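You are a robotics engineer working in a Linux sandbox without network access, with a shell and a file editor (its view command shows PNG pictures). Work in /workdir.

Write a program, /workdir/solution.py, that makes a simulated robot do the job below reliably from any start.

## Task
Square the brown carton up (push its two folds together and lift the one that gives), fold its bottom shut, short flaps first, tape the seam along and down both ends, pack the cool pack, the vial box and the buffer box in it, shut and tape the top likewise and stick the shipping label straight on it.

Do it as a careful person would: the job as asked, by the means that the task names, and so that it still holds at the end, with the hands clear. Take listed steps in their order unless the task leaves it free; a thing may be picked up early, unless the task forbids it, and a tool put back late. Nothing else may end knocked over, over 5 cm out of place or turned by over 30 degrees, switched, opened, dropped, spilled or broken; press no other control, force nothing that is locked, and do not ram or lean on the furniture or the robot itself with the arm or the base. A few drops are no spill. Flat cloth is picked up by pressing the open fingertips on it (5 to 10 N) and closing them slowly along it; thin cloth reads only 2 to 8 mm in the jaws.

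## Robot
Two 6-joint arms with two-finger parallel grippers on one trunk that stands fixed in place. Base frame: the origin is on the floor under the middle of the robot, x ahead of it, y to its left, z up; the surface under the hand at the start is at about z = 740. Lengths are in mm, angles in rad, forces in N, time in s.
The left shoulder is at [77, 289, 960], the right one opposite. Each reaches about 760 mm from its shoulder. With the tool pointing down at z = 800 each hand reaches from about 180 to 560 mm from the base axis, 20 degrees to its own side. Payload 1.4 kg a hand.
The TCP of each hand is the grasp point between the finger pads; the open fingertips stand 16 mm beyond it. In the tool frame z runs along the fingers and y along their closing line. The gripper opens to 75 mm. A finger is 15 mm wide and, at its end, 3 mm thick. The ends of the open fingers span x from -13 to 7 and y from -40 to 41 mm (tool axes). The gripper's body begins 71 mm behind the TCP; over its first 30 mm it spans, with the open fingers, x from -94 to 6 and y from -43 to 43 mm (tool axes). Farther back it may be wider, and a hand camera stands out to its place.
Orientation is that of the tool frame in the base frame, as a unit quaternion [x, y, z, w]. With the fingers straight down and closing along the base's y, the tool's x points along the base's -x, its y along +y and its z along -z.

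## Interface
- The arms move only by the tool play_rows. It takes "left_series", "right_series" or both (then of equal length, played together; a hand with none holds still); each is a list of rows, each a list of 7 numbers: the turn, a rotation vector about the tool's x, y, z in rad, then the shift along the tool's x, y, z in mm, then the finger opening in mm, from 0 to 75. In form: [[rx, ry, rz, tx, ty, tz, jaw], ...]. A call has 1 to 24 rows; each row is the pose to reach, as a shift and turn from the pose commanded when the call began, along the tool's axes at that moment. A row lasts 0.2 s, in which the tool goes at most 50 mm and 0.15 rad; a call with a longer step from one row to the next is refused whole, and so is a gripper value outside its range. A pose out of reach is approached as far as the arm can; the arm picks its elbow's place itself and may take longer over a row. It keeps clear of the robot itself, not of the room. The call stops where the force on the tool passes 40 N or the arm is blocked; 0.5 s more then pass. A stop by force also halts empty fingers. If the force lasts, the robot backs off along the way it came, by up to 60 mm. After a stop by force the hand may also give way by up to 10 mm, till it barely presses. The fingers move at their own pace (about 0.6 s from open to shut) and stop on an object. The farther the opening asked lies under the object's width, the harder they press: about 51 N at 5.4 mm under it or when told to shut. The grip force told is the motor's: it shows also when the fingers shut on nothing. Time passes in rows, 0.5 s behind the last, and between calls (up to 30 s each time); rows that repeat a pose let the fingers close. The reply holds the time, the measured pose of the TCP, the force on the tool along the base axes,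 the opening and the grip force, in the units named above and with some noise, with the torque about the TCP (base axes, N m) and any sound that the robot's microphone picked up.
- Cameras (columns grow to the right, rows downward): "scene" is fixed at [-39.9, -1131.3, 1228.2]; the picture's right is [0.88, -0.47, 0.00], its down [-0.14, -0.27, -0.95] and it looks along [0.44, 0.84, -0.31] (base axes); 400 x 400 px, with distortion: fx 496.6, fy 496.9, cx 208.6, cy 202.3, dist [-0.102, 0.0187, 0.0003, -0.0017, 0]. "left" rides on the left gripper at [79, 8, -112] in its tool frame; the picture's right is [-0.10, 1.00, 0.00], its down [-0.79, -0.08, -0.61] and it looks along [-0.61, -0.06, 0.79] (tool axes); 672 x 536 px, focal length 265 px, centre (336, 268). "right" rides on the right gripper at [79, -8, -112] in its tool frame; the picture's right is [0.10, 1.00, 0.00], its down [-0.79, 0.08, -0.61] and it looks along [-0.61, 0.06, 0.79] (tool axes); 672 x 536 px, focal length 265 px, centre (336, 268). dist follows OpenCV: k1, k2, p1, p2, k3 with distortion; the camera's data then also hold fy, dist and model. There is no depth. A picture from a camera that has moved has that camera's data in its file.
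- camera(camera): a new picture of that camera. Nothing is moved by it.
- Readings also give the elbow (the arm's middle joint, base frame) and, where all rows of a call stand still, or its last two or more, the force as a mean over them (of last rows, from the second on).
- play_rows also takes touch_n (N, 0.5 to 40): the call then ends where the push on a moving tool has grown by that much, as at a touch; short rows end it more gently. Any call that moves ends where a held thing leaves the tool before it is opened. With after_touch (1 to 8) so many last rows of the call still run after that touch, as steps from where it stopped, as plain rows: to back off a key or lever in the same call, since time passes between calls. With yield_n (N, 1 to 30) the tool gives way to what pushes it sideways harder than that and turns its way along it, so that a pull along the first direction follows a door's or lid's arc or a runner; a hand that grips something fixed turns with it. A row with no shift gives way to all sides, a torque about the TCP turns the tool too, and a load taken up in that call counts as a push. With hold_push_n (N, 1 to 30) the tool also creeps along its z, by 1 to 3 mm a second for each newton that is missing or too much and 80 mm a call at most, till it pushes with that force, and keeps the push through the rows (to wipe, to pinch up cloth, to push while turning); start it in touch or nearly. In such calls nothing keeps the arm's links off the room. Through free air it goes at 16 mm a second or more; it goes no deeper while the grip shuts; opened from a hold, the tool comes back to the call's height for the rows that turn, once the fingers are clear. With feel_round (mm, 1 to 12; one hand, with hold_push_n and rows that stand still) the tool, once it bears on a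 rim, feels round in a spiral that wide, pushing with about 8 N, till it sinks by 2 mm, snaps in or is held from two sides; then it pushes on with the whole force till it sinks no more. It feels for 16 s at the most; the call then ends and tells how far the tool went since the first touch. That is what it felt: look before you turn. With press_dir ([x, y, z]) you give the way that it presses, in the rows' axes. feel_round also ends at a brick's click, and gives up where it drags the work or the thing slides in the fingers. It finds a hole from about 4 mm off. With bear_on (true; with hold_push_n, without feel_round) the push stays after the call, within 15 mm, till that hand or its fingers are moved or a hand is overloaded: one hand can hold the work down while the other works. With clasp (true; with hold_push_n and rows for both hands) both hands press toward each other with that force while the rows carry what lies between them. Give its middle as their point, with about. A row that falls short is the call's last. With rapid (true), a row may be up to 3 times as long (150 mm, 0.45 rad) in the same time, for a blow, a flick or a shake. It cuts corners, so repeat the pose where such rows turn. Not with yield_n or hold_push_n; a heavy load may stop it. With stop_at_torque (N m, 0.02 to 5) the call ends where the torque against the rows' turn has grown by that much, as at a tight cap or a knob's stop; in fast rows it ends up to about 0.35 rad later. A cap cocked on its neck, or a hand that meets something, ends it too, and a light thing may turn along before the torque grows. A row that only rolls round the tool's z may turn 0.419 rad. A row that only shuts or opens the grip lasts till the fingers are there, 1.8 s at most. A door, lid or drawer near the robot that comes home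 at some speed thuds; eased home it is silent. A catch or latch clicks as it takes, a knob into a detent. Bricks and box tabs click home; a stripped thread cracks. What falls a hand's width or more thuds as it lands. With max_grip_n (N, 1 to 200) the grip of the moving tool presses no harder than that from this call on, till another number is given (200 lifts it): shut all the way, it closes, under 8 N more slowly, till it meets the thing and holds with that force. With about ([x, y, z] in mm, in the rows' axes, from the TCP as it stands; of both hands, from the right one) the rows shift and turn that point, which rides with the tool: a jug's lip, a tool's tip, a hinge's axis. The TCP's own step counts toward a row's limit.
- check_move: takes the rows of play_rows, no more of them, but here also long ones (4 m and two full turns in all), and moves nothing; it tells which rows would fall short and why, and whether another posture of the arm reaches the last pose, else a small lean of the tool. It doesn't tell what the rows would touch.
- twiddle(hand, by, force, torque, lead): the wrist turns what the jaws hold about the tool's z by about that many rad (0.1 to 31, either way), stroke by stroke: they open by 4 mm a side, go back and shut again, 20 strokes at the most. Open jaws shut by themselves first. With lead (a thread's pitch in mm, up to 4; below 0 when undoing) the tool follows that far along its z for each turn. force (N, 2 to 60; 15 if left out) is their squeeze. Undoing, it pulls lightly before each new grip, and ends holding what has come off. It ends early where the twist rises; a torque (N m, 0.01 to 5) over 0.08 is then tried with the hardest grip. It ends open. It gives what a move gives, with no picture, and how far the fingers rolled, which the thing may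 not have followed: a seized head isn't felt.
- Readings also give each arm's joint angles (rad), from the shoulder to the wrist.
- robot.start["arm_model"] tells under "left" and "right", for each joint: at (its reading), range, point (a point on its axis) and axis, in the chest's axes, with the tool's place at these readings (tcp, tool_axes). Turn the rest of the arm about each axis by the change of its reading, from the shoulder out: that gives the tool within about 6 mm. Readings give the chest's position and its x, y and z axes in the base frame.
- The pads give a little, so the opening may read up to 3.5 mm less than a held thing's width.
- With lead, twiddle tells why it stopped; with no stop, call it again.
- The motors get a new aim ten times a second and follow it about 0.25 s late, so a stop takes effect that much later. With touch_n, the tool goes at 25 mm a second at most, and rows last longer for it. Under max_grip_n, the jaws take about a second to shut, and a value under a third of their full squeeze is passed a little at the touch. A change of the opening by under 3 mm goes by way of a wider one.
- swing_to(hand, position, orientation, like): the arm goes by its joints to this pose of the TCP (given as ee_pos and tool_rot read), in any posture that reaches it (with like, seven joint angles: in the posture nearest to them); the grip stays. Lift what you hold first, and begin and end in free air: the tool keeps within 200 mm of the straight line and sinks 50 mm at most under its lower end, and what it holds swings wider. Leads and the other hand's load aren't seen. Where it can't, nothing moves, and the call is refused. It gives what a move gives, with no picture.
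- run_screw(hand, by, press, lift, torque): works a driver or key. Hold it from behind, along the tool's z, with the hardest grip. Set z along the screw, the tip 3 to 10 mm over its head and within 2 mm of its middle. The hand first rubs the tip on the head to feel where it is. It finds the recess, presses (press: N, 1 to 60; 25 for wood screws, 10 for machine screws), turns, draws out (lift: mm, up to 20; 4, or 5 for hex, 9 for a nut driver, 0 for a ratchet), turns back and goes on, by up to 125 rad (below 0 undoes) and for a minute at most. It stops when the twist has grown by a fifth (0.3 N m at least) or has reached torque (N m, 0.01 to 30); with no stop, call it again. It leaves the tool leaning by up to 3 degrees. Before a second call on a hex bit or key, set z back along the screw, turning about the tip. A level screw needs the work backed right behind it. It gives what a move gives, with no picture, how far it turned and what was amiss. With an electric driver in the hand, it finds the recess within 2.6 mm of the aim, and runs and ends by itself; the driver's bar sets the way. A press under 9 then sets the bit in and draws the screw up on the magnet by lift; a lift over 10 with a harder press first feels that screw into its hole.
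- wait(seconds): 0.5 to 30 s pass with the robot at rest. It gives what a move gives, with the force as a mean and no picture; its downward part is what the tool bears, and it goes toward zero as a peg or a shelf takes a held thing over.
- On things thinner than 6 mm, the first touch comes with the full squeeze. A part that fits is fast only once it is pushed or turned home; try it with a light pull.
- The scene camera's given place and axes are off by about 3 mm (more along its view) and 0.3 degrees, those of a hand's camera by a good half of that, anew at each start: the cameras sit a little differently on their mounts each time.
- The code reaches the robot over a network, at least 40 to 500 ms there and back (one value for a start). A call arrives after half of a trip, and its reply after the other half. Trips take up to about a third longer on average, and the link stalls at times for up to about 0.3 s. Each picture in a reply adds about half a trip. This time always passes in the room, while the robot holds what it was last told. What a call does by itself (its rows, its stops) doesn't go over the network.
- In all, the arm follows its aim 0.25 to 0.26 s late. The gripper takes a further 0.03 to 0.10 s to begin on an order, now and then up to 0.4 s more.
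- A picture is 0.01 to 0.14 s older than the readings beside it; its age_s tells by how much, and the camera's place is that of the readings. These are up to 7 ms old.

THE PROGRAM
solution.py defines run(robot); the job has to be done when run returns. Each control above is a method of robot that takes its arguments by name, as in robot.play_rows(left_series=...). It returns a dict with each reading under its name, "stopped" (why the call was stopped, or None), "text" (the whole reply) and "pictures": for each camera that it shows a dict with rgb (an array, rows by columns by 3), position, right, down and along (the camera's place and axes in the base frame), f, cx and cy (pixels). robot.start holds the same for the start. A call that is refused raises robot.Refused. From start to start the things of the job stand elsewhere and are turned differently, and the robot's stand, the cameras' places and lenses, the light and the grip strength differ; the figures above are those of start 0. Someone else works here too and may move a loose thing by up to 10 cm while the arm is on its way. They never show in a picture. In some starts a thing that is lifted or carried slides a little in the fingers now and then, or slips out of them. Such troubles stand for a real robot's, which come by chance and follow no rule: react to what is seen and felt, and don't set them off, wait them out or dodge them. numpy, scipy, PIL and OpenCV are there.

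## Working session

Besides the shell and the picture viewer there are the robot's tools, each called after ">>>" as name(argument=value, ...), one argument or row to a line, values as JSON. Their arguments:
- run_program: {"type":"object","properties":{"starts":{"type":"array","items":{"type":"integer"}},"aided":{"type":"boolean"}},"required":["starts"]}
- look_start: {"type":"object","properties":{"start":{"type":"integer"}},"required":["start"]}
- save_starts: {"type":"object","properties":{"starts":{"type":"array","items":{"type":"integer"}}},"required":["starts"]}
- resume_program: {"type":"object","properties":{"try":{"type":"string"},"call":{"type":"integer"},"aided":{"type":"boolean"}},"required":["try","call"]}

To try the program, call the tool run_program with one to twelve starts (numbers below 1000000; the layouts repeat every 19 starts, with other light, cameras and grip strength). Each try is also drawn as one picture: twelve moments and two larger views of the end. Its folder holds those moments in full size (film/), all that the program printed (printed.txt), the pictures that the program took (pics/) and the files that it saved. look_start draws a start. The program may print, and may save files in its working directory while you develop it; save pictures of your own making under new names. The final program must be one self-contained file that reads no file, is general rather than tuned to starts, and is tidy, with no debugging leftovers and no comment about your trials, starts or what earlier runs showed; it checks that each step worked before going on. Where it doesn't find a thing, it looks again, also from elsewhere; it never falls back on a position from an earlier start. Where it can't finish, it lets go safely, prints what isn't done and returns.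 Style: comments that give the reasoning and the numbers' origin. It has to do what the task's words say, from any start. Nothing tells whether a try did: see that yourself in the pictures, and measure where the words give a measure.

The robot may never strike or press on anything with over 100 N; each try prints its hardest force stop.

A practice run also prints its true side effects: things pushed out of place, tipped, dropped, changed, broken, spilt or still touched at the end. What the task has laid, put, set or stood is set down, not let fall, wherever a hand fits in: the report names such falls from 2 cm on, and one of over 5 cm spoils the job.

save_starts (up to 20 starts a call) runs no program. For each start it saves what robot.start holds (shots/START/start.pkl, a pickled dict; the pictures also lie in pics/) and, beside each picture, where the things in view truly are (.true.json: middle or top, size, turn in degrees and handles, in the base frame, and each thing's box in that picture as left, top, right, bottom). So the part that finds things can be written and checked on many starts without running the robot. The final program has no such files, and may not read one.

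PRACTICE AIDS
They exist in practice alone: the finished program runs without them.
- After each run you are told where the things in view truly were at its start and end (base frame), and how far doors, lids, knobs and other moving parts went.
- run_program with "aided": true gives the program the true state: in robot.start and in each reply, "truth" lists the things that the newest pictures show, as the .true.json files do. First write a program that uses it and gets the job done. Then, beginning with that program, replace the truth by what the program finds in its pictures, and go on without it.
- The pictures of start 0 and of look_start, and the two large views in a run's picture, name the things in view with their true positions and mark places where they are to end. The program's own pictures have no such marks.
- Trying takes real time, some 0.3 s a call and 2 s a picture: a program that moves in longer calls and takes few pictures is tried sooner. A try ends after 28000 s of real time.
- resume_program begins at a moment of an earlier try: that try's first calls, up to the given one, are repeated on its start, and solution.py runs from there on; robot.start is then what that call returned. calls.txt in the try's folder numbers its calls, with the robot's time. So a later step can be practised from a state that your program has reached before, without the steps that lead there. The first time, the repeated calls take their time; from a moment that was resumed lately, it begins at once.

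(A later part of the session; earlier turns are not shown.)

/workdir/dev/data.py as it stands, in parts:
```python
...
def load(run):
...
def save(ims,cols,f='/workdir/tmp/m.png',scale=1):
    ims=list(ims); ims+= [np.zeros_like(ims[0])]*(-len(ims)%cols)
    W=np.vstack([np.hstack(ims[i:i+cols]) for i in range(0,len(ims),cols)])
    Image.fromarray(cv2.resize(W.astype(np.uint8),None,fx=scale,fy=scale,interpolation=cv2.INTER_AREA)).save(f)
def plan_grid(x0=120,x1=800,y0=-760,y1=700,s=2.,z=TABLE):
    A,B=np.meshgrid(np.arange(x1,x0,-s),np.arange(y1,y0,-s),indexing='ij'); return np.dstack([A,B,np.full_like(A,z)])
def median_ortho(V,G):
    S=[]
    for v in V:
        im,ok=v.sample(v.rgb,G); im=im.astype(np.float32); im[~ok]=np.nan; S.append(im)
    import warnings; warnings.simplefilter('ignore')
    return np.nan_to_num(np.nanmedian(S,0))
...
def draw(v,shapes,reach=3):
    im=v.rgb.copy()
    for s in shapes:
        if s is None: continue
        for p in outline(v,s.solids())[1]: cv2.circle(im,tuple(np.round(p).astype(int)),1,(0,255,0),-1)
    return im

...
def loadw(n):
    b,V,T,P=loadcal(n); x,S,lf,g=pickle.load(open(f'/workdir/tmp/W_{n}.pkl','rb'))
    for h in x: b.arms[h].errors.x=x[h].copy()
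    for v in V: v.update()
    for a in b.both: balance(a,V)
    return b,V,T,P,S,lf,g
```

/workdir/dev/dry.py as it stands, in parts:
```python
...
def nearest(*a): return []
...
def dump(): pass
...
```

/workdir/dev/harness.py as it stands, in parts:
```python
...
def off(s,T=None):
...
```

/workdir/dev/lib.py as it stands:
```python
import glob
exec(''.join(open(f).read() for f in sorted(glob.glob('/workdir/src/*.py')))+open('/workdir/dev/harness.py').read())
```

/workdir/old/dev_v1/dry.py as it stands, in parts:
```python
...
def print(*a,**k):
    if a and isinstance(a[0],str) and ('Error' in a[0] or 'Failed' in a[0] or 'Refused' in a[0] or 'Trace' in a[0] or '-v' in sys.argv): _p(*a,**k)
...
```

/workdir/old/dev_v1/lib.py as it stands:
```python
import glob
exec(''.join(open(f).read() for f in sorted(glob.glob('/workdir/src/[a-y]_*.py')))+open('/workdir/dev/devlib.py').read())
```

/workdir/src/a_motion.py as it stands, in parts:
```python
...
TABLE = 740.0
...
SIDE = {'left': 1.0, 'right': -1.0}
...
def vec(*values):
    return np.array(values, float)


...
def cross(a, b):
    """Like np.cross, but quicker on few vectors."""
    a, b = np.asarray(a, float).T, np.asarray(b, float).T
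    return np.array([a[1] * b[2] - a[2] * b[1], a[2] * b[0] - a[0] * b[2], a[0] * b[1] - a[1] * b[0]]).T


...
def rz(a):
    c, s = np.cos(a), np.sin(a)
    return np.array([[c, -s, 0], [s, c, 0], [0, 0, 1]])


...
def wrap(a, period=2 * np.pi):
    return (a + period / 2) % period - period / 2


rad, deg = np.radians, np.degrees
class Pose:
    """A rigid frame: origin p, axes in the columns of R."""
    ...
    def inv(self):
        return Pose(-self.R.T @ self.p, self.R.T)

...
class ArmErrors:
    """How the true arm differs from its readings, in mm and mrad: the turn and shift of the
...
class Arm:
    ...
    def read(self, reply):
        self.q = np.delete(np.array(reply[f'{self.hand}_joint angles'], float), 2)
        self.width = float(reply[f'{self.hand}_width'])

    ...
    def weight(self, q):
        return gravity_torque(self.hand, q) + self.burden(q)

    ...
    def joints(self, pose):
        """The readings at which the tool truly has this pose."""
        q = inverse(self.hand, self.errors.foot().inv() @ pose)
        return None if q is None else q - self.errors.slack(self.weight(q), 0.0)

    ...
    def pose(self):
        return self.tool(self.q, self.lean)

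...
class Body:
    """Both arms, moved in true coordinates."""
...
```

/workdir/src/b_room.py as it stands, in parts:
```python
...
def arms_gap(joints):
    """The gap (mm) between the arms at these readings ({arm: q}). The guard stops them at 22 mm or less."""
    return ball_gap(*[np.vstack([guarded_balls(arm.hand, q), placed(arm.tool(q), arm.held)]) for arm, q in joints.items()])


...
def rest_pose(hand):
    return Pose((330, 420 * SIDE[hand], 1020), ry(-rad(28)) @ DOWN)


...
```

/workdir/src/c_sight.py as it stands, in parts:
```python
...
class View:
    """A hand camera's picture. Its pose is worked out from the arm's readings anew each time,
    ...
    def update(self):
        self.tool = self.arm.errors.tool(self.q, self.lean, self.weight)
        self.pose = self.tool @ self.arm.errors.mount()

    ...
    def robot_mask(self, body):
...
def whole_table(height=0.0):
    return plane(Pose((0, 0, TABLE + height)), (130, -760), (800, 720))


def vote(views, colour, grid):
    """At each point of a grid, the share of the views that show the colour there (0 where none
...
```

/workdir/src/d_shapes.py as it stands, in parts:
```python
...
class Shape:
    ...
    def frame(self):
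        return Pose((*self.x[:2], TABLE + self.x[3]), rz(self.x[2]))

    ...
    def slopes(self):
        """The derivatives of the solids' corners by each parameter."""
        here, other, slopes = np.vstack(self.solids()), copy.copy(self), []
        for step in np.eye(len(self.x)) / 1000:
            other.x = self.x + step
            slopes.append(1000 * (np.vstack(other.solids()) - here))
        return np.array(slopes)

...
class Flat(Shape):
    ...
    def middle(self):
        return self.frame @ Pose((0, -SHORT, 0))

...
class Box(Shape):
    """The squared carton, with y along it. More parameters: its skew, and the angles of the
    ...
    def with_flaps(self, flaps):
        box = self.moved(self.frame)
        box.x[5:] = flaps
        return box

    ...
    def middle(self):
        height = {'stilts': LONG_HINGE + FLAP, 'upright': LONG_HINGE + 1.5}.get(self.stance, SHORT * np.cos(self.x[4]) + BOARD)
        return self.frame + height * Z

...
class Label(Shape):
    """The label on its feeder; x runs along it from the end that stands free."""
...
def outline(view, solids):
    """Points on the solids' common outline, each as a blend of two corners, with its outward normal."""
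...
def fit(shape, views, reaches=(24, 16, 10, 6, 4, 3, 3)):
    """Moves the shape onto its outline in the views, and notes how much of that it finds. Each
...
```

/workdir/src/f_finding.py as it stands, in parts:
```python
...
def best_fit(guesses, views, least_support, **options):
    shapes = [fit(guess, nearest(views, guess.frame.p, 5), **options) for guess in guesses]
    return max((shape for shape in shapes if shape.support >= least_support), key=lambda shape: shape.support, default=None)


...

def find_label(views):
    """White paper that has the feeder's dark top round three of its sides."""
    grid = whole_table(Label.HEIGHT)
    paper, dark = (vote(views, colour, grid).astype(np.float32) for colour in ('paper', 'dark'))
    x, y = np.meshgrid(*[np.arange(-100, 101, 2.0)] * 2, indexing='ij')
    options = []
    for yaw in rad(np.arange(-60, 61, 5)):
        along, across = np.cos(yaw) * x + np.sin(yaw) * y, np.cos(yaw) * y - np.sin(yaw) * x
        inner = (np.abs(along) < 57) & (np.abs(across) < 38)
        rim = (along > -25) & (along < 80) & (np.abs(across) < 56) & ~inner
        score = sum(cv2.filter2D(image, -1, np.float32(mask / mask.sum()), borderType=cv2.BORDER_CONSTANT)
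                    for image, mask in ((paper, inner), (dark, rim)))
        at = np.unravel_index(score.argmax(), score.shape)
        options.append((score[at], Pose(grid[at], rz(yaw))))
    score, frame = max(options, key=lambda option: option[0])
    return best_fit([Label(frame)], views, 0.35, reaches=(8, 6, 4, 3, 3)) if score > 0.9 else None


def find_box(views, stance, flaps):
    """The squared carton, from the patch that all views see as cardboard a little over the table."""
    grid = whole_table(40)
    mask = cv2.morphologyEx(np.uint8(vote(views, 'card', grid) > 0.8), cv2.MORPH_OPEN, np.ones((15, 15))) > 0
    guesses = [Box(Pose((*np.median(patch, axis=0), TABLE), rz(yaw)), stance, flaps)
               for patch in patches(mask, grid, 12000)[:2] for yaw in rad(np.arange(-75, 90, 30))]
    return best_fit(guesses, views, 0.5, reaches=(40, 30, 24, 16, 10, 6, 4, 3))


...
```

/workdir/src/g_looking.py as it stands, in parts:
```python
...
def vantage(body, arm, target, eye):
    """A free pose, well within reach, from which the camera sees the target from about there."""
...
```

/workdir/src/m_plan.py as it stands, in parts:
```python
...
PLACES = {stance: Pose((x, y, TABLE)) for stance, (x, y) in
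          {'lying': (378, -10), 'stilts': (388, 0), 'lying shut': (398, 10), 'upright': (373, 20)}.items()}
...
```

```bash
cd /workdir && cat > dev/rv.py <<'EOF'
exec(open('/workdir/dev/data.py').read())
def rviews(d,a=0,b=99999):
    """views of a run by call number"""
    S=pickle.load(open(f'/workdir/runs/{d}/views.pkl','rb'))
    files=[f for f in sorted(glob.glob(f'/workdir/runs/{d}/pics/*.png'),key=lambda f:int(os.path.basename(f).split('_')[0])) if '/000_' not in f]
    files=files[len(files)-len(S):] if len(files)>=len(S) else None
    out={}
    for s,f in zip(S,files):
        if a<=s['n']<=b:
            assert s['hand'] in f
            arm=Arm.__new__(Arm); arm.hand=s['hand']; arm.side=SIDE[arm.hand]; arm.errors=ArmErrors(arm.hand); arm.errors.x=s['x']; arm.white=s['white']
            v=View.__new__(View); v.arm=arm; v.rgb=np.array(Image.open(f).convert('RGB')); v.f=s['f']; v.q=s['q']; v.lean=s['lean']; v.weight=s['weight']; v.tones={}
            v.hidden=cv2.imdecode(s['hidden'],0)>0; v.update(); v.truth=s['truth']; v.things=pickle.loads(s['things']); v.n=s['n']; out[s['n']]=v
    return out
def true_box(T,stance):
    l,r=(vec(*T[f'brown carton {k} wall']['centre']) for k in('left','right')); d=l-r
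    yaw=wrap(np.arctan2(d[1],d[0])-np.pi/2,np.pi); m=(l+r)/2
    return Box(Pose((*m[:2],TABLE),rz(yaw)),stance)
EOF
cat > tmp/t1.py <<'EOF'
exec(open('/workdir/dev/rv.py').read())
V=rviews('074_start7',205,226)
print(list(V))
ims=[]
for ns in ((207,208),(210,211),(224,225)):
    ns=[n+1 for n in ns]
    vs=[V[n] for n in ns if n in V]
    T={}
    for v in vs: T.update(v.truth)
    b=fit(true_box(T,'stilts').with_flaps(rad((75,75,0,0)) if ns[0]>220 else np.zeros(4)),vs); print(off(b,T))
    ims+=[draw(v,[b]) for v in vs]
save(ims,2,scale=0.9)
EOF
python3 tmp/t1.py
```

```text
[208, 209, 211, 212, 214, 215, 225, 226]
stilts [387.7  -6.3] 1.6° s0.77 sk 3.9 fl [-3. -7.  0. -1.] | err [-2.3 -5.8  0.4] 0.0° walls 88.5 b 0,0,0,0 t 0,0,0,0
stilts [387.6  -6.5] 1.5° s0.74 sk 4.0 fl [-3. -7.  0. -1.] | err [-2.4 -6.   0.4] -0.0° walls 88.5 b 0,0,0,0 t 0,0,0,0
stilts [388.9 -15.9] 3.5° s0.91 sk 0.1 fl [75. 75. -1. -3.] | err [-3.1 -1.4  0.3] -0.6° walls 87.4 b 76,73,-1,-1 t 0,0,0,1
```

View /workdir/tmp/m.png

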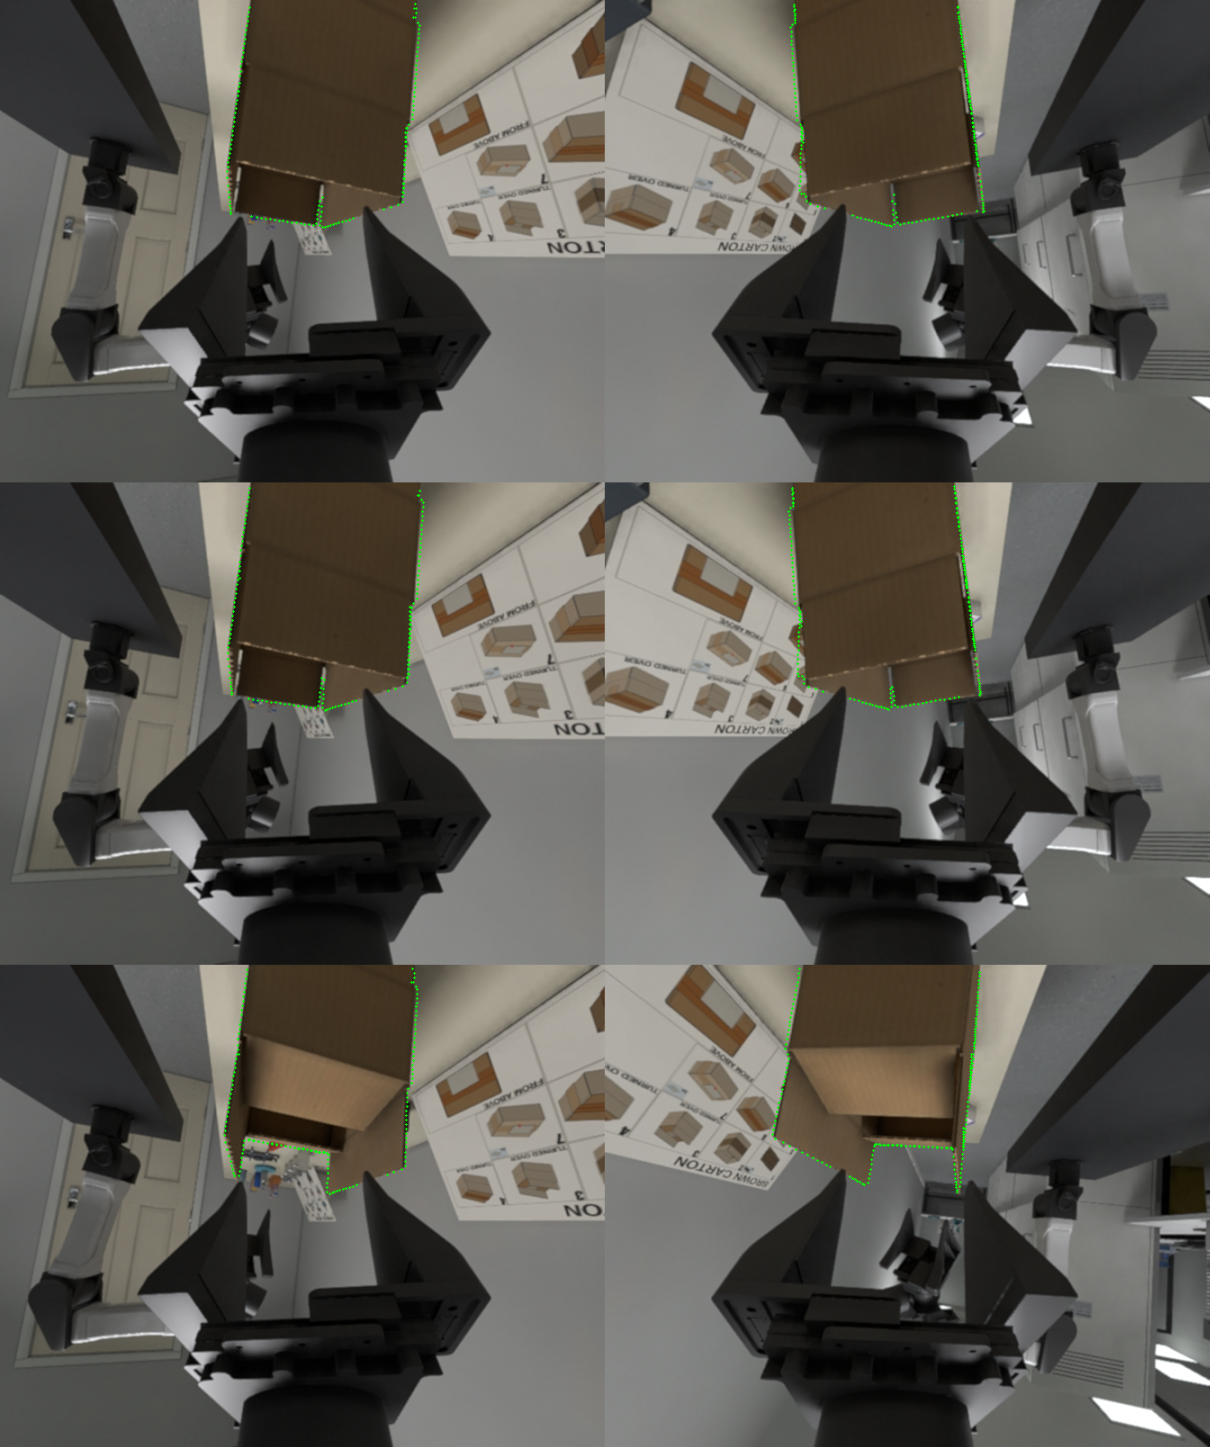

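```bash
cd /workdir && cat >> dev/rv.py <<'EOF'
def rstate(d,n):
    S=[pickle.loads(s) for s in pickle.load(open(f'/workdir/runs/{d}/states.pkl','rb')).values()]
    s=min(S,key=lambda s:abs(s['n']-n)); b=Body.__new__(Body); b.arms=s['arms']; b.both=b.left,b.right=tuple(b.arms.values()); b.things=s['things']; b.heard=[]
    return b,s
def synth(b,arm,pose):
    v=View.__new__(View); v.arm=arm; v.f=265.; v.q=arm.joints(pose); v.lean=np.zeros(6); v.weight=arm.weight(v.q); v.update(); arm.width=75; v.hidden=v.robot_mask(b); return v
def info(v,shape):
    solids=shape.solids(); blend,pixels,normals=outline(v,solids); count=len(shape.x)
    if not len(pixels): return np.zeros((count,count)),0
    points=blend@np.vstack(solids); local=(points-v.pose.p)@v.pose.R
    bp=np.c_[normals,-(normals*local[:,:2]).sum(axis=1)/local[:,2]]@v.pose.R.T*v.f/local[:,2:]
    S=np.c_[(bp*(blend@shape.slopes())).sum(axis=2).T,np.cross(bp,points-v.pose.p)/1000,-bp]
    B=S.T@S*0.1
    sh=np.linalg.solve(B[count:,count:]+np.diag([1/36]*3+[1/4]*3),B[count:,:count]).T
    return B[:count,:count]-sh@B[count:,:count],len(pixels)
EOF
cat > tmp/t2.py <<'EOF'
exec(open('/workdir/dev/rv.py').read())
b,s=rstate('074_start7',209)
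for a in b.both: a.q=a.goal=a.joints(rest_pose(a.hand))
shifts=[vec(x,y,z) for x in (-230,-170,-110,-40,30) for y in (40,100,170,240,310) for z in (240,290,340)]
res={}
for stance,fl in (('stilts',(0,0,0,0)),('stilts',(85,85,0,0)),('stilts',(90,)*4),('upright',(0,0,0,0)),('upright',(50,50,0,0)),('upright',(90,)*4),('lying',(0,0,0,0)),('lying shut',(0,0,0,0))):
    box=Box(PLACES[stance],stance,rad(fl)); b.things['carton']=box; m=box.middle.p
    for k,sh in enumerate(shifts):
        I=0; dev=0; N=0
        for a in b.both:
            eye=m*(1,1,0)+TABLE*Z+(0,0,90)+sh*(1,a.side,1)
            p=vantage(b,a,m,eye)
            if p is None: I=None; break
            v=synth(b,a,p); i,n=info(v,box); I=I+i; N+=n; dev=max(dev,np.linalg.norm(v.pose.p-eye))
        res[stance,fl,k]=I,dev,N
pickle.dump((shifts,res),open('/workdir/tmp/des.pkl','wb'))
P=np.diag(Box(Pose(),'stilts').spread**-2.)
keys=sorted({k[:2] for k in res})
def sd(I): s=np.sqrt(np.diag(np.linalg.inv(I+P))); return np.r_[s[:2],deg(s[2]),deg(s[4:])]
ok=[k for k in range(len(shifts)) if all(res[(*q,k)][0] is not None for q in keys)]
def cost(ks): return np.mean([np.sum(sd(sum(res[(*q,k)][0] for k in ks))[:4]**2) for q in keys])
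for k in sorted(ok,key=lambda k:cost([k]))[:10]: print(shifts[k],round(cost([k]),1),[int(res[(*q,k)][1]) for q in keys])
for ks in sorted(itertools.combinations(ok,2),key=cost)[:8]: print([shifts[k] for k in ks],round(cost(ks),1),[[int(res[(*q,k)][1]) for q in keys] for k in ks])
ks=sorted(itertools.combinations(ok,2),key=cost)[0]
for q in keys: print(q,sd(res[(*q,ks[0])][0]),sd(res[(*q,ks[1])][0]),sd(sum(res[(*q,k)][0] for k in ks)))
EOF
time python3 tmp/t2.py
```

```text
[ 30. 240. 240.] 6.0 [0, 0, 40, 40, 0, 0, 0, 0]
[ 30. 170. 240.] 6.2 [0, 0, 90, 90, 0, 0, 0, 0]
[-40. 170. 240.] 6.2 [0, 0, 90, 90, 0, 0, 0, 0]
[-40. 240. 240.] 6.7 [0, 0, 40, 40, 0, 0, 0, 0]
[ 30. 240. 290.] 6.8 [0, 0, 0, 0, 0, 0, 0, 0]
[-230.   40.  240.] 6.9 [0, 0, 0, 0, 0, 0, 0, 0]
[ 30. 310. 240.] 7.0 [0, 0, 0, 0, 0, 0, 0, 0]
[-40. 240. 290.] 7.0 [0, 0, 0, 0, 0, 0, 0, 0]
[-170.  100.  240.] 7.0 [0, 0, 40, 40, 0, 0, 0, 0]
[-230.  100.  240.] 7.1 [0, 0, 0, 0, 0, 0, 0, 0]
[array([ 30., 100., 240.]), array([ 30., 240., 240.])] 2.9 [[0, 0, 150, 150, 0, 0, 0, 0], [0, 0, 40, 40, 0, 0, 0, 0]]
[array([-40., 170., 240.]), array([ 30., 170., 240.])] 2.9 [[0, 0, 90, 90, 0, 0, 0, 0], [0, 0, 90, 90, 0, 0, 0, 0]]
[array([-40., 170., 240.]), array([ 30., 240., 240.])] 2.9 [[0, 0, 90, 90, 0, 0, 0, 0], [0, 0, 40, 40, 0, 0, 0, 0]]
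[array([ 30., 100., 240.]), array([ 30., 170., 240.])] 3.0 [[0, 0, 150, 150, 0, 0, 0, 0], [0, 0, 90, 90, 0, 0, 0, 0]]
[array([-230.,   40.,  240.]), array([ 30., 100., 240.])] 3.0 [[0, 0, 0, 0, 0, 0, 0, 0], [0, 0, 150, 150, 0, 0, 0, 0]]
[array([ 30., 100., 290.]), array([ 30., 240., 240.])] 3.0 [[0, 0, 90, 90, 0, 0, 0, 0], [0, 0, 40, 40, 0, 0, 0, 0]]
[array([-230.,   40.,  240.]), array([-40., 170., 240.])] 3.0 [[0, 0, 0, 0, 0, 0, 0, 0], [0, 0, 90, 90, 0, 0, 0, 0]]
[array([ 30., 100., 290.]), array([ 30., 170., 240.])] 3.0 [[0, 0, 90, 90, 0, 0, 0, 0], [0, 0, 90, 90, 0, 0, 0, 0]]
('lying', (0, 0, 0, 0)) [1.7 3.8 0.3 2.5 0.6 0.6 8.6 0.7] [1.9 1.5 0.3 0.2 0.7 0.6 4.8 0.7] [1.2 1.1 0.2 0.2 0.4 0.4 4.7 0.5]
('lying shut', (0, 0, 0, 0)) [1.6 4.  0.3 2.7 0.6 0.6 8.6 0.7] [1.7 1.6 0.3 0.3 0.6 0.6 4.7 0.7] [1.2 1.1 0.2 0.2 0.4 0.4 4.7 0.5]
('stilts', (0, 0, 0, 0)) [1.6 1.8 0.4 0.8 0.8 0.8 0.4 0.6] [1.7 1.5 0.4 0.6 5.  5.1 0.6 0.5] [1.2 1.1 0.3 0.5 0.8 0.8 0.3 0.4]
('stilts', (85, 85, 0, 0)) [1.6 1.7 0.3 0.6 8.5 8.5 0.4 0.6] [1.7 1.5 0.3 0.6 8.5 8.5 0.5 0.5] [1.2 1.1 0.2 0.4 8.4 8.4 0.3 0.4]
('stilts', (90, 90, 90, 90)) [1.6 1.5 0.3 0.3 7.9 7.9 1.3 0.9] [1.7 1.8 0.3 0.6 8.5 8.5 1.5 1.3] [1.2 1.1 0.2 0.3 7.8 7.8 1.  0.7]
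('upright', (0, 0, 0, 0)) [1.7 1.6 0.3 0.3 0.4 0.4 0.5 0.4] [1.8 1.6 0.3 0.4 1.5 1.6 0.7 0.5] [1.2 1.1 0.2 0.2 0.4 0.4 0.4 0.3]
('upright', (50, 50, 0, 0)) [1.9 1.6 0.3 0.3 7.8 8.  0.7 0.7] [1.8 1.7 0.3 0.4 0.9 0.9 0.7 0.5] [1.3 1.1 0.2 0.2 0.8 0.9 0.5 0.4]
('upright', (90, 90, 90, 90)) [1.8 1.6 0.3 0.4 7.9 8.1 1.9 1.3] [1.9 1.8 0.3 0.5 8.4 8.4 1.7 1.6] [1.3 1.2 0.2 0.3 7.7 8.  1.3 1. ]
real	1m57.277s
user	1m48.369s
sys	0m0.144s
```

```bash
cd /workdir && cat > tmp/t3.py <<'EOF'
exec(open('/workdir/dev/rv.py').read())
b,s=rstate('074_start7',209)
for a in b.both: a.q=a.goal=a.joints(rest_pose(a.hand))
P=np.diag(Box(Pose(),'stilts').spread**-2.)
def sd(I): s=np.sqrt(np.diag(np.linalg.inv(I+P))); return np.r_[s[:2],deg(s[2]),deg(s[4:])]
ims=[]
for stance,fl in (('stilts',(0,0,0,0)),('stilts',(85,85,0,0)),('stilts',(90,)*4),('upright',(0,0,0,0)),('upright',(90,)*4),('lying',(0,0,0,0))):
    box=Box(PLACES[stance],stance,rad(fl)); b.things['carton']=box; m=box.middle.p; top=np.vstack(box.solids())[:,2].max()-TABLE
    for x,y in ((0,260),(-200,130)):
        I=0; dev=[]; Q={}
        for a in b.both:
            eye=box.frame.p+(x,y*a.side,230+0.6*top); p=vantage(b,a,m,eye); v=synth(b,a,p); i,n=info(v,box); I=I+i; dev+=[int(np.linalg.norm(v.pose.p-eye)),n]; Q[a]=v.q
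            if a is b.right:
                v.rgb=np.repeat(np.uint8(200-120*v.hidden)[...,None],3,2); ims.append(draw(v,[box]))
        print(stance,fl,(x,y),dev,int(arms_gap(Q)),sd(I))
save(ims,4,scale=0.4)
EOF
python3 tmp/t3.py
```

```text
stilts (0, 0, 0, 0) (0, 260) [0, 151, 0, 149] 167 [1.7 1.6 0.3 0.5 3.4 3.4 0.6 0.5]
stilts (0, 0, 0, 0) (-200, 130) [0, 166, 0, 166] 32 [1.9 2.  0.6 0.5 1.6 1.2 1.  1.6]
stilts (85, 85, 0, 0) (0, 260) [0, 177, 0, 177] 167 [1.7 1.6 0.3 0.4 8.5 8.5 0.6 0.5]
stilts (85, 85, 0, 0) (-200, 130) [0, 182, 0, 191] 32 [1.9 2.  0.6 0.5 8.4 8.4 0.8 1.4]
stilts (90, 90, 90, 90) (0, 260) [0, 214, 0, 210] 186 [1.7 1.7 0.3 0.5 8.5 8.5 1.5 1.4]
stilts (90, 90, 90, 90) (-200, 130) [0, 221, 0, 224] 0 [1.8 2.  0.5 0.5 8.2 8.2 1.2 1.5]
upright (0, 0, 0, 0) (0, 260) [0, 139, 0, 144] 158 [1.8 1.7 0.3 0.4 3.  3.1 0.7 0.6]
upright (0, 0, 0, 0) (-200, 130) [0, 157, 0, 160] -2 [2.  2.  0.4 0.4 1.2 1.2 1.1 1.4]
upright (90, 90, 90, 90) (0, 260) [0, 214, 0, 201] 176 [1.8 1.7 0.3 0.5 8.4 8.4 1.6 1.6]
upright (90, 90, 90, 90) (-200, 130) [0, 218, 0, 219] -2 [1.8 1.9 0.4 0.4 8.2 8.2 1.3 1.7]
lying (0, 0, 0, 0) (0, 260) [0, 214, 0, 214] 168 [1.8 1.5 0.3 0.2 0.7 0.7 4.2 0.6]
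lying (0, 0, 0, 0) (-200, 130) [0, 221, 0, 220] -3 [1.7 1.9 0.3 0.3 1.2 1.2 1.3 0.9]
```

View /workdir/tmp/m.png

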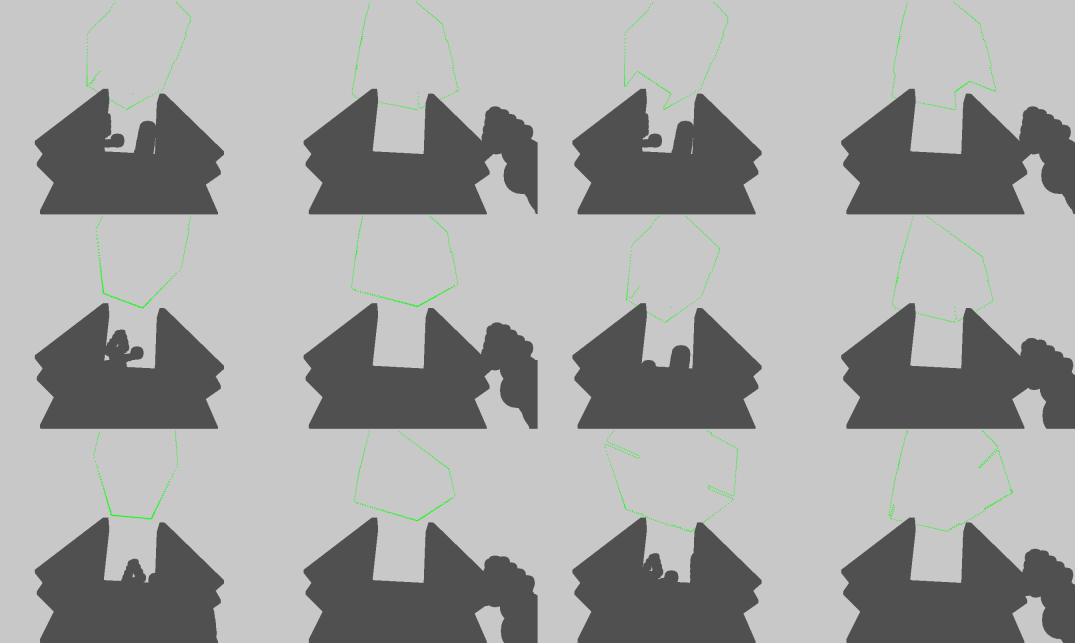

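```bash
cd /workdir && sed -i 's/for x,y in ((0,260),(-200,130)):/for x,y in ((0,270),(-190,180)):/; s/230+0.6\*top); p=vantage(b,a,m,eye)/280+0.42*top); p=vantage(b,a,box.frame.p+0.25*top*Z,eye)/' tmp/t3.py && python3 tmp/t3.py; cat dev/sub.py; for s in 3 6 11; do echo == $s; grep -n "label" runs/074_start$s/log.txt | cut -c1-170; done
```

```text
stilts (0, 0, 0, 0) (0, 270) [0, 159, 0, 158] 174 [1.8 1.6 0.3 0.4 4.  4.  0.7 0.5]
stilts (0, 0, 0, 0) (-190, 180) [0, 196, 0, 165] 127 [2.  1.9 0.4 0.4 1.6 1.2 1.  1.3]
stilts (85, 85, 0, 0) (0, 270) [0, 193, 0, 194] 174 [1.8 1.6 0.3 0.4 8.5 8.5 0.6 0.5]
stilts (85, 85, 0, 0) (-190, 180) [0, 208, 0, 197] 127 [2.  1.9 0.3 0.4 8.5 8.4 0.8 1.3]
stilts (90, 90, 90, 90) (0, 270) [0, 214, 0, 210] 176 [1.8 1.7 0.3 0.4 8.5 8.5 1.6 3.9]
stilts (90, 90, 90, 90) (-190, 180) [0, 213, 0, 212] 35 [1.9 1.9 0.3 0.3 8.4 8.4 2.7 2.2]
upright (0, 0, 0, 0) (0, 270) [0, 134, 0, 135] 176 [1.9 1.7 0.3 0.4 3.1 3.1 0.7 0.6]
upright (0, 0, 0, 0) (-190, 180) [0, 144, 0, 141] 35 [2.1 2.  0.4 0.4 1.4 1.4 1.3 1.3]
upright (90, 90, 90, 90) (0, 270) [0, 215, 0, 216] 178 [1.9 1.7 0.3 0.4 8.4 8.4 1.8 1.7]
upright (90, 90, 90, 90) (-190, 180) [0, 201, 0, 201] 35 [1.9 1.9 0.4 0.4 8.3 8.3 1.6 2. ]
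lying (0, 0, 0, 0) (0, 270) [0, 211, 0, 214] 177 [1.9 1.6 0.3 0.2 0.9 0.9 5.9 0.8]
lying (0, 0, 0, 0) (-190, 180) [0, 197, 0, 194] 35 [1.9 1.8 0.3 0.3 1.9 1.8 1.8 1.2]
def sub(f,a,b):
    f='/workdir/'+f; s=open(f).read(); assert s.count(a)==1,(f,a,s.count(a)); open(f,'w').write(s.replace(a,b))
== 3
2:#70 t122  > search  label [430.   0. 740.] 
7:#75 t154  label [ 600.2 -324.5] 50.6° s0.48 | err [0.2 0.5] 50.6°
26:#134 t264      > search  label [ 600.2 -324.5  740. ]  1
28:#138 t274    = refind label (from 134) [ 600.  -328.1] 0.1° s0.97 | err [ 0.  -3.1] 0.1°
== 6
5:#70 t120  label [ 537.9 -438.5] -11.4° s0.98 | err [-0.1 -2.5] -0.4°
28:#145 t268    = refind label (from 145) [ 537.4 -437.8] -11.4° s0.95 | err [-0.6 -1.8] -0.4°
39:#175 t319    = refind label (from 175) [ 537.1 -437.9] -11.3° s0.97 | err [-0.9 -1.9] -0.3°
== 11
5:#70 t125  label [ 548.  -296.1] -21.7° s0.98 | err [2.  0.9] 0.3°
42:#207 t382    = refind label (from 207) [ 547.  -295.7] -21.6° s0.99 | err [1.  1.3] 0.4°
```

View /workdir/tmp/m.png

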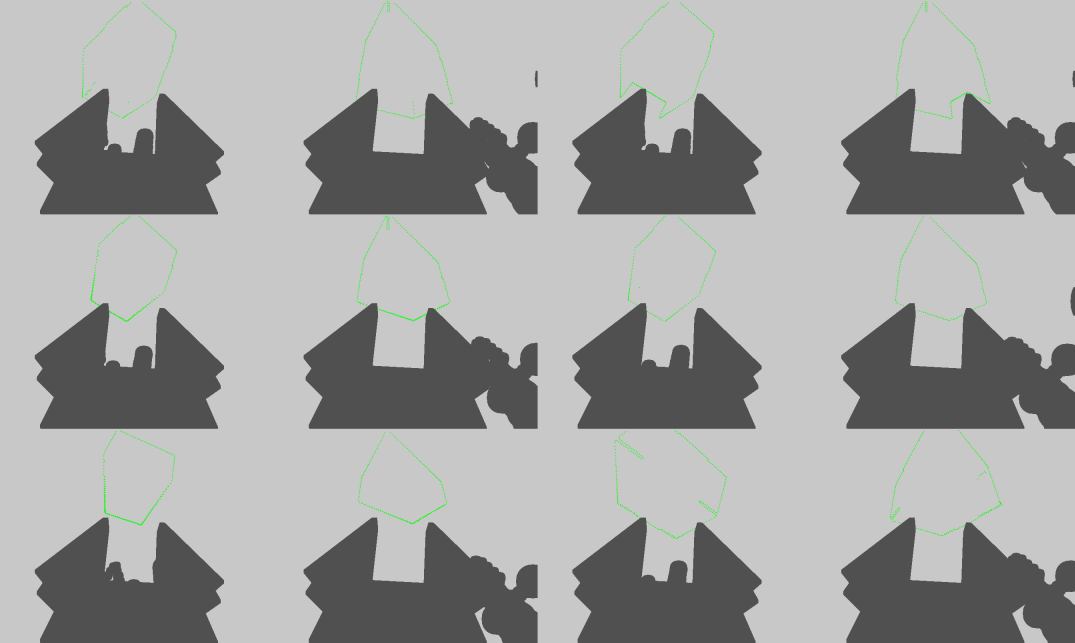

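```bash
cd /workdir && cat > tmp/t4.py <<'EOF'
exec(open('/workdir/dev/rv.py').read())
A=rviews('074_start3',0,140); last=A[max(A)]
X0={v.arm.hand:(v.arm.errors.x,v.arm.white) for v in A.values()}
for v in A.values(): v.arm.errors.x,v.arm.white=X0[v.arm.hand]; v.update()
V=[v for n,v in A.items() if n<=70]; S=[v for n,v in A.items() if 70<n<=75]
G=plan_grid(480,760,-470,-190,1.,TABLE+75); ims=[]
for W in (V,S):
    ims+=[median_ortho(W,G)]+[np.repeat(255*vote(W,c,G)[...,None],3,2) for c in('paper','dark')]
    print(off(find_label(W),{}))
    print(off(fit(Label(Pose((600,-325,TABLE))),nearest(W,vec(600,-325,TABLE),5),(8,6,4,3,3)),{}))
save(ims,3,scale=1.2)
EOF
python3 tmp/t4.py
```

```text
none
[ 598.9 -328.1] 0.0° s0.99
[ 600.2 -324.5] 50.6° s0.48
[ 601.2 -324.7] -0.6° s1.00
```

View /workdir/tmp/m.png

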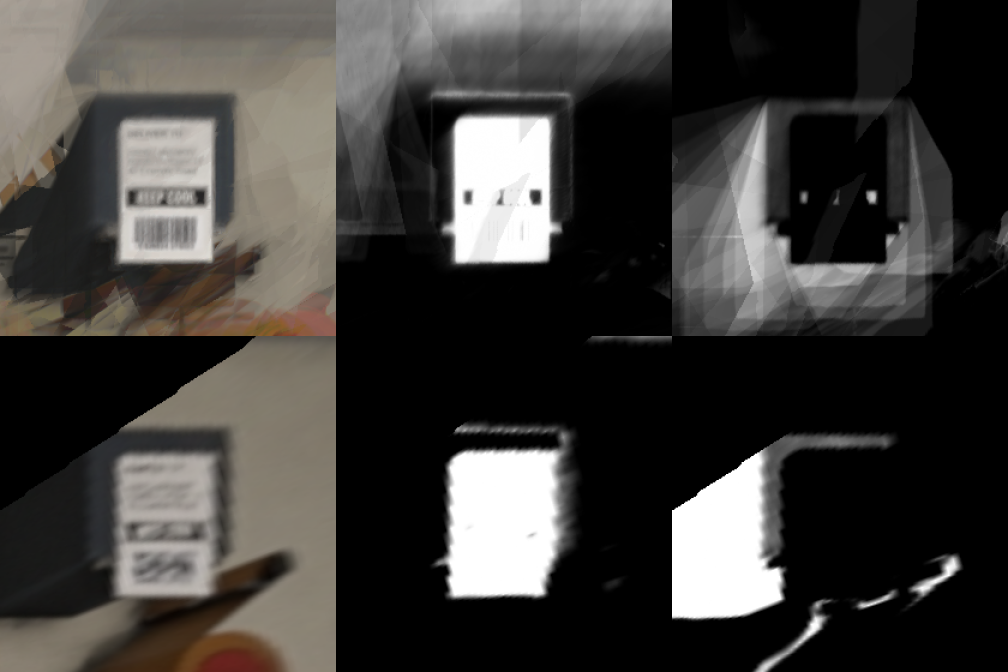

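```bash
cd /workdir && cat > tmp/e1.py <<'EOF'
import sys; sys.path.insert(0,'/workdir/dev')
from sub import sub
s=open('/workdir/src/f_finding.py').read()
a=s.index('def find_label'); b=s.index('def find_box')
s=s[:a]+'''def find_label(views):
    """White paper of the label's size, with none round it."""
    grid = whole_table(Label.HEIGHT)
    paper = np.float32(vote(views, 'paper', grid))
    x, y = np.meshgrid(*[np.arange(-90, 91, 2.0)] * 2, indexing='ij')
    options = []
    for yaw in rad(np.arange(-60, 61, 5)):
        along, across = np.abs(np.cos(yaw) * x + np.sin(yaw) * y), np.abs(np.cos(yaw) * y - np.sin(yaw) * x)
        inner = (along < 57) & (across < 38)
        rim = (along < 72) & (across < 53) & ~inner
        score = cv2.filter2D(paper, -1, np.float32(inner / inner.sum() - rim / rim.sum()), borderType=cv2.BORDER_REPLICATE)
        at = np.unravel_index(score.argmax(), score.shape)
        options.append((score[at], Pose(grid[at], rz(yaw))))
    score, frame = max(options, key=lambda option: option[0])
    return best_fit([Label(frame)], views, Label.enough, reaches=(8, 6, 4, 3, 3)) if score > 0.5 else None


'''+s[b:]
open('/workdir/src/f_finding.py','w').write(s)
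EOF
python3 tmp/e1.py; grep -n "'dark'" src/*.py; cat > tmp/t4.py <<'EOF'
exec(open('/workdir/dev/rv.py').read())
for r in (3,6,7,11):
    A=rviews(f'074_start{r}',0,140)
    X0={v.arm.hand:(v.arm.errors.x,v.arm.white) for v in A.values()}; T={}
    for v in A.values(): v.arm.errors.x,v.arm.white=X0[v.arm.hand]; v.update(); T=v.truth|T
    print(r,off(find_label([v for n,v in A.items() if n<=70]),T))
    if r==3: print(off(find_label([v for n,v in A.items() if 70<n<=75]),T))
for n in RUNS:
    b,V,T,P,S,lf,g=loadw(n); print(n,off(find_label(V),T))
EOF
python3 tmp/t4.py
```

```text
src/c_sight.py:28:    'dark': (lambda r, b, v: least((-v - 0.8) / 0.4, (0.35 - r + b) / 0.2), (0, -1, 0)),
3 [ 598.9 -328.1] 0.0° s0.99 | err [-1.1 -3.1] 0.0°
[ 601.2 -324.7] -0.5° s1.00 | err [1.2 0.3] -0.5°
6 [ 537.3 -438.4] -11.4° s0.98 | err [-0.7 -2.4] -0.4°
7 [ 594.5 -224.4] -0.2° s0.96 | err [-5.5  0.6] -0.2°
11 [ 547.2 -296.1] -21.8° s0.98 | err [1.2 0.9] 0.2°
1 [ 613.9 -326.6] 0.8° s0.99 | err [ 1.9 -2.6] 0.8°
6 [ 537.6 -437.7] -11.2° s0.99 | err [-0.4 -1.7] -0.2°
11 [ 547.  -296.2] -21.8° s0.98 | err [1.  0.8] 0.2°
14 [ 491.6 -215.4] -21.6° s0.96 | err [-1.4  0.6] -0.6°
18 [ 593.3 -310. ] 32.5° s0.99 | err [-2.7  1. ] -0.5°
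0 [ 684.  -382.6] 11.9° s1.00 | err [-2.   3.4] -0.1°
2 [ 550.5 -229.3] 0.3° s0.97 | err [ 0.5 -4.3] 0.3°
3 [ 598.5 -327.7] 0.1° s0.99 | err [-1.5 -2.7] 0.1°
4 [ 558.1 -265.2] -2.3° s0.98 | err [-0.9  3.8] 0.7°
5 [ 647.  -280.7] -0.3° s0.99 | err [-3.  -5.7] -0.3°
7 [ 593.6 -224.8] -0.3° s0.97 | err [-6.4  0.2] -0.3°
8 [ 639.2 -239.6] 7.6° s0.99 | err [-2.8  1.4] -0.4°
```

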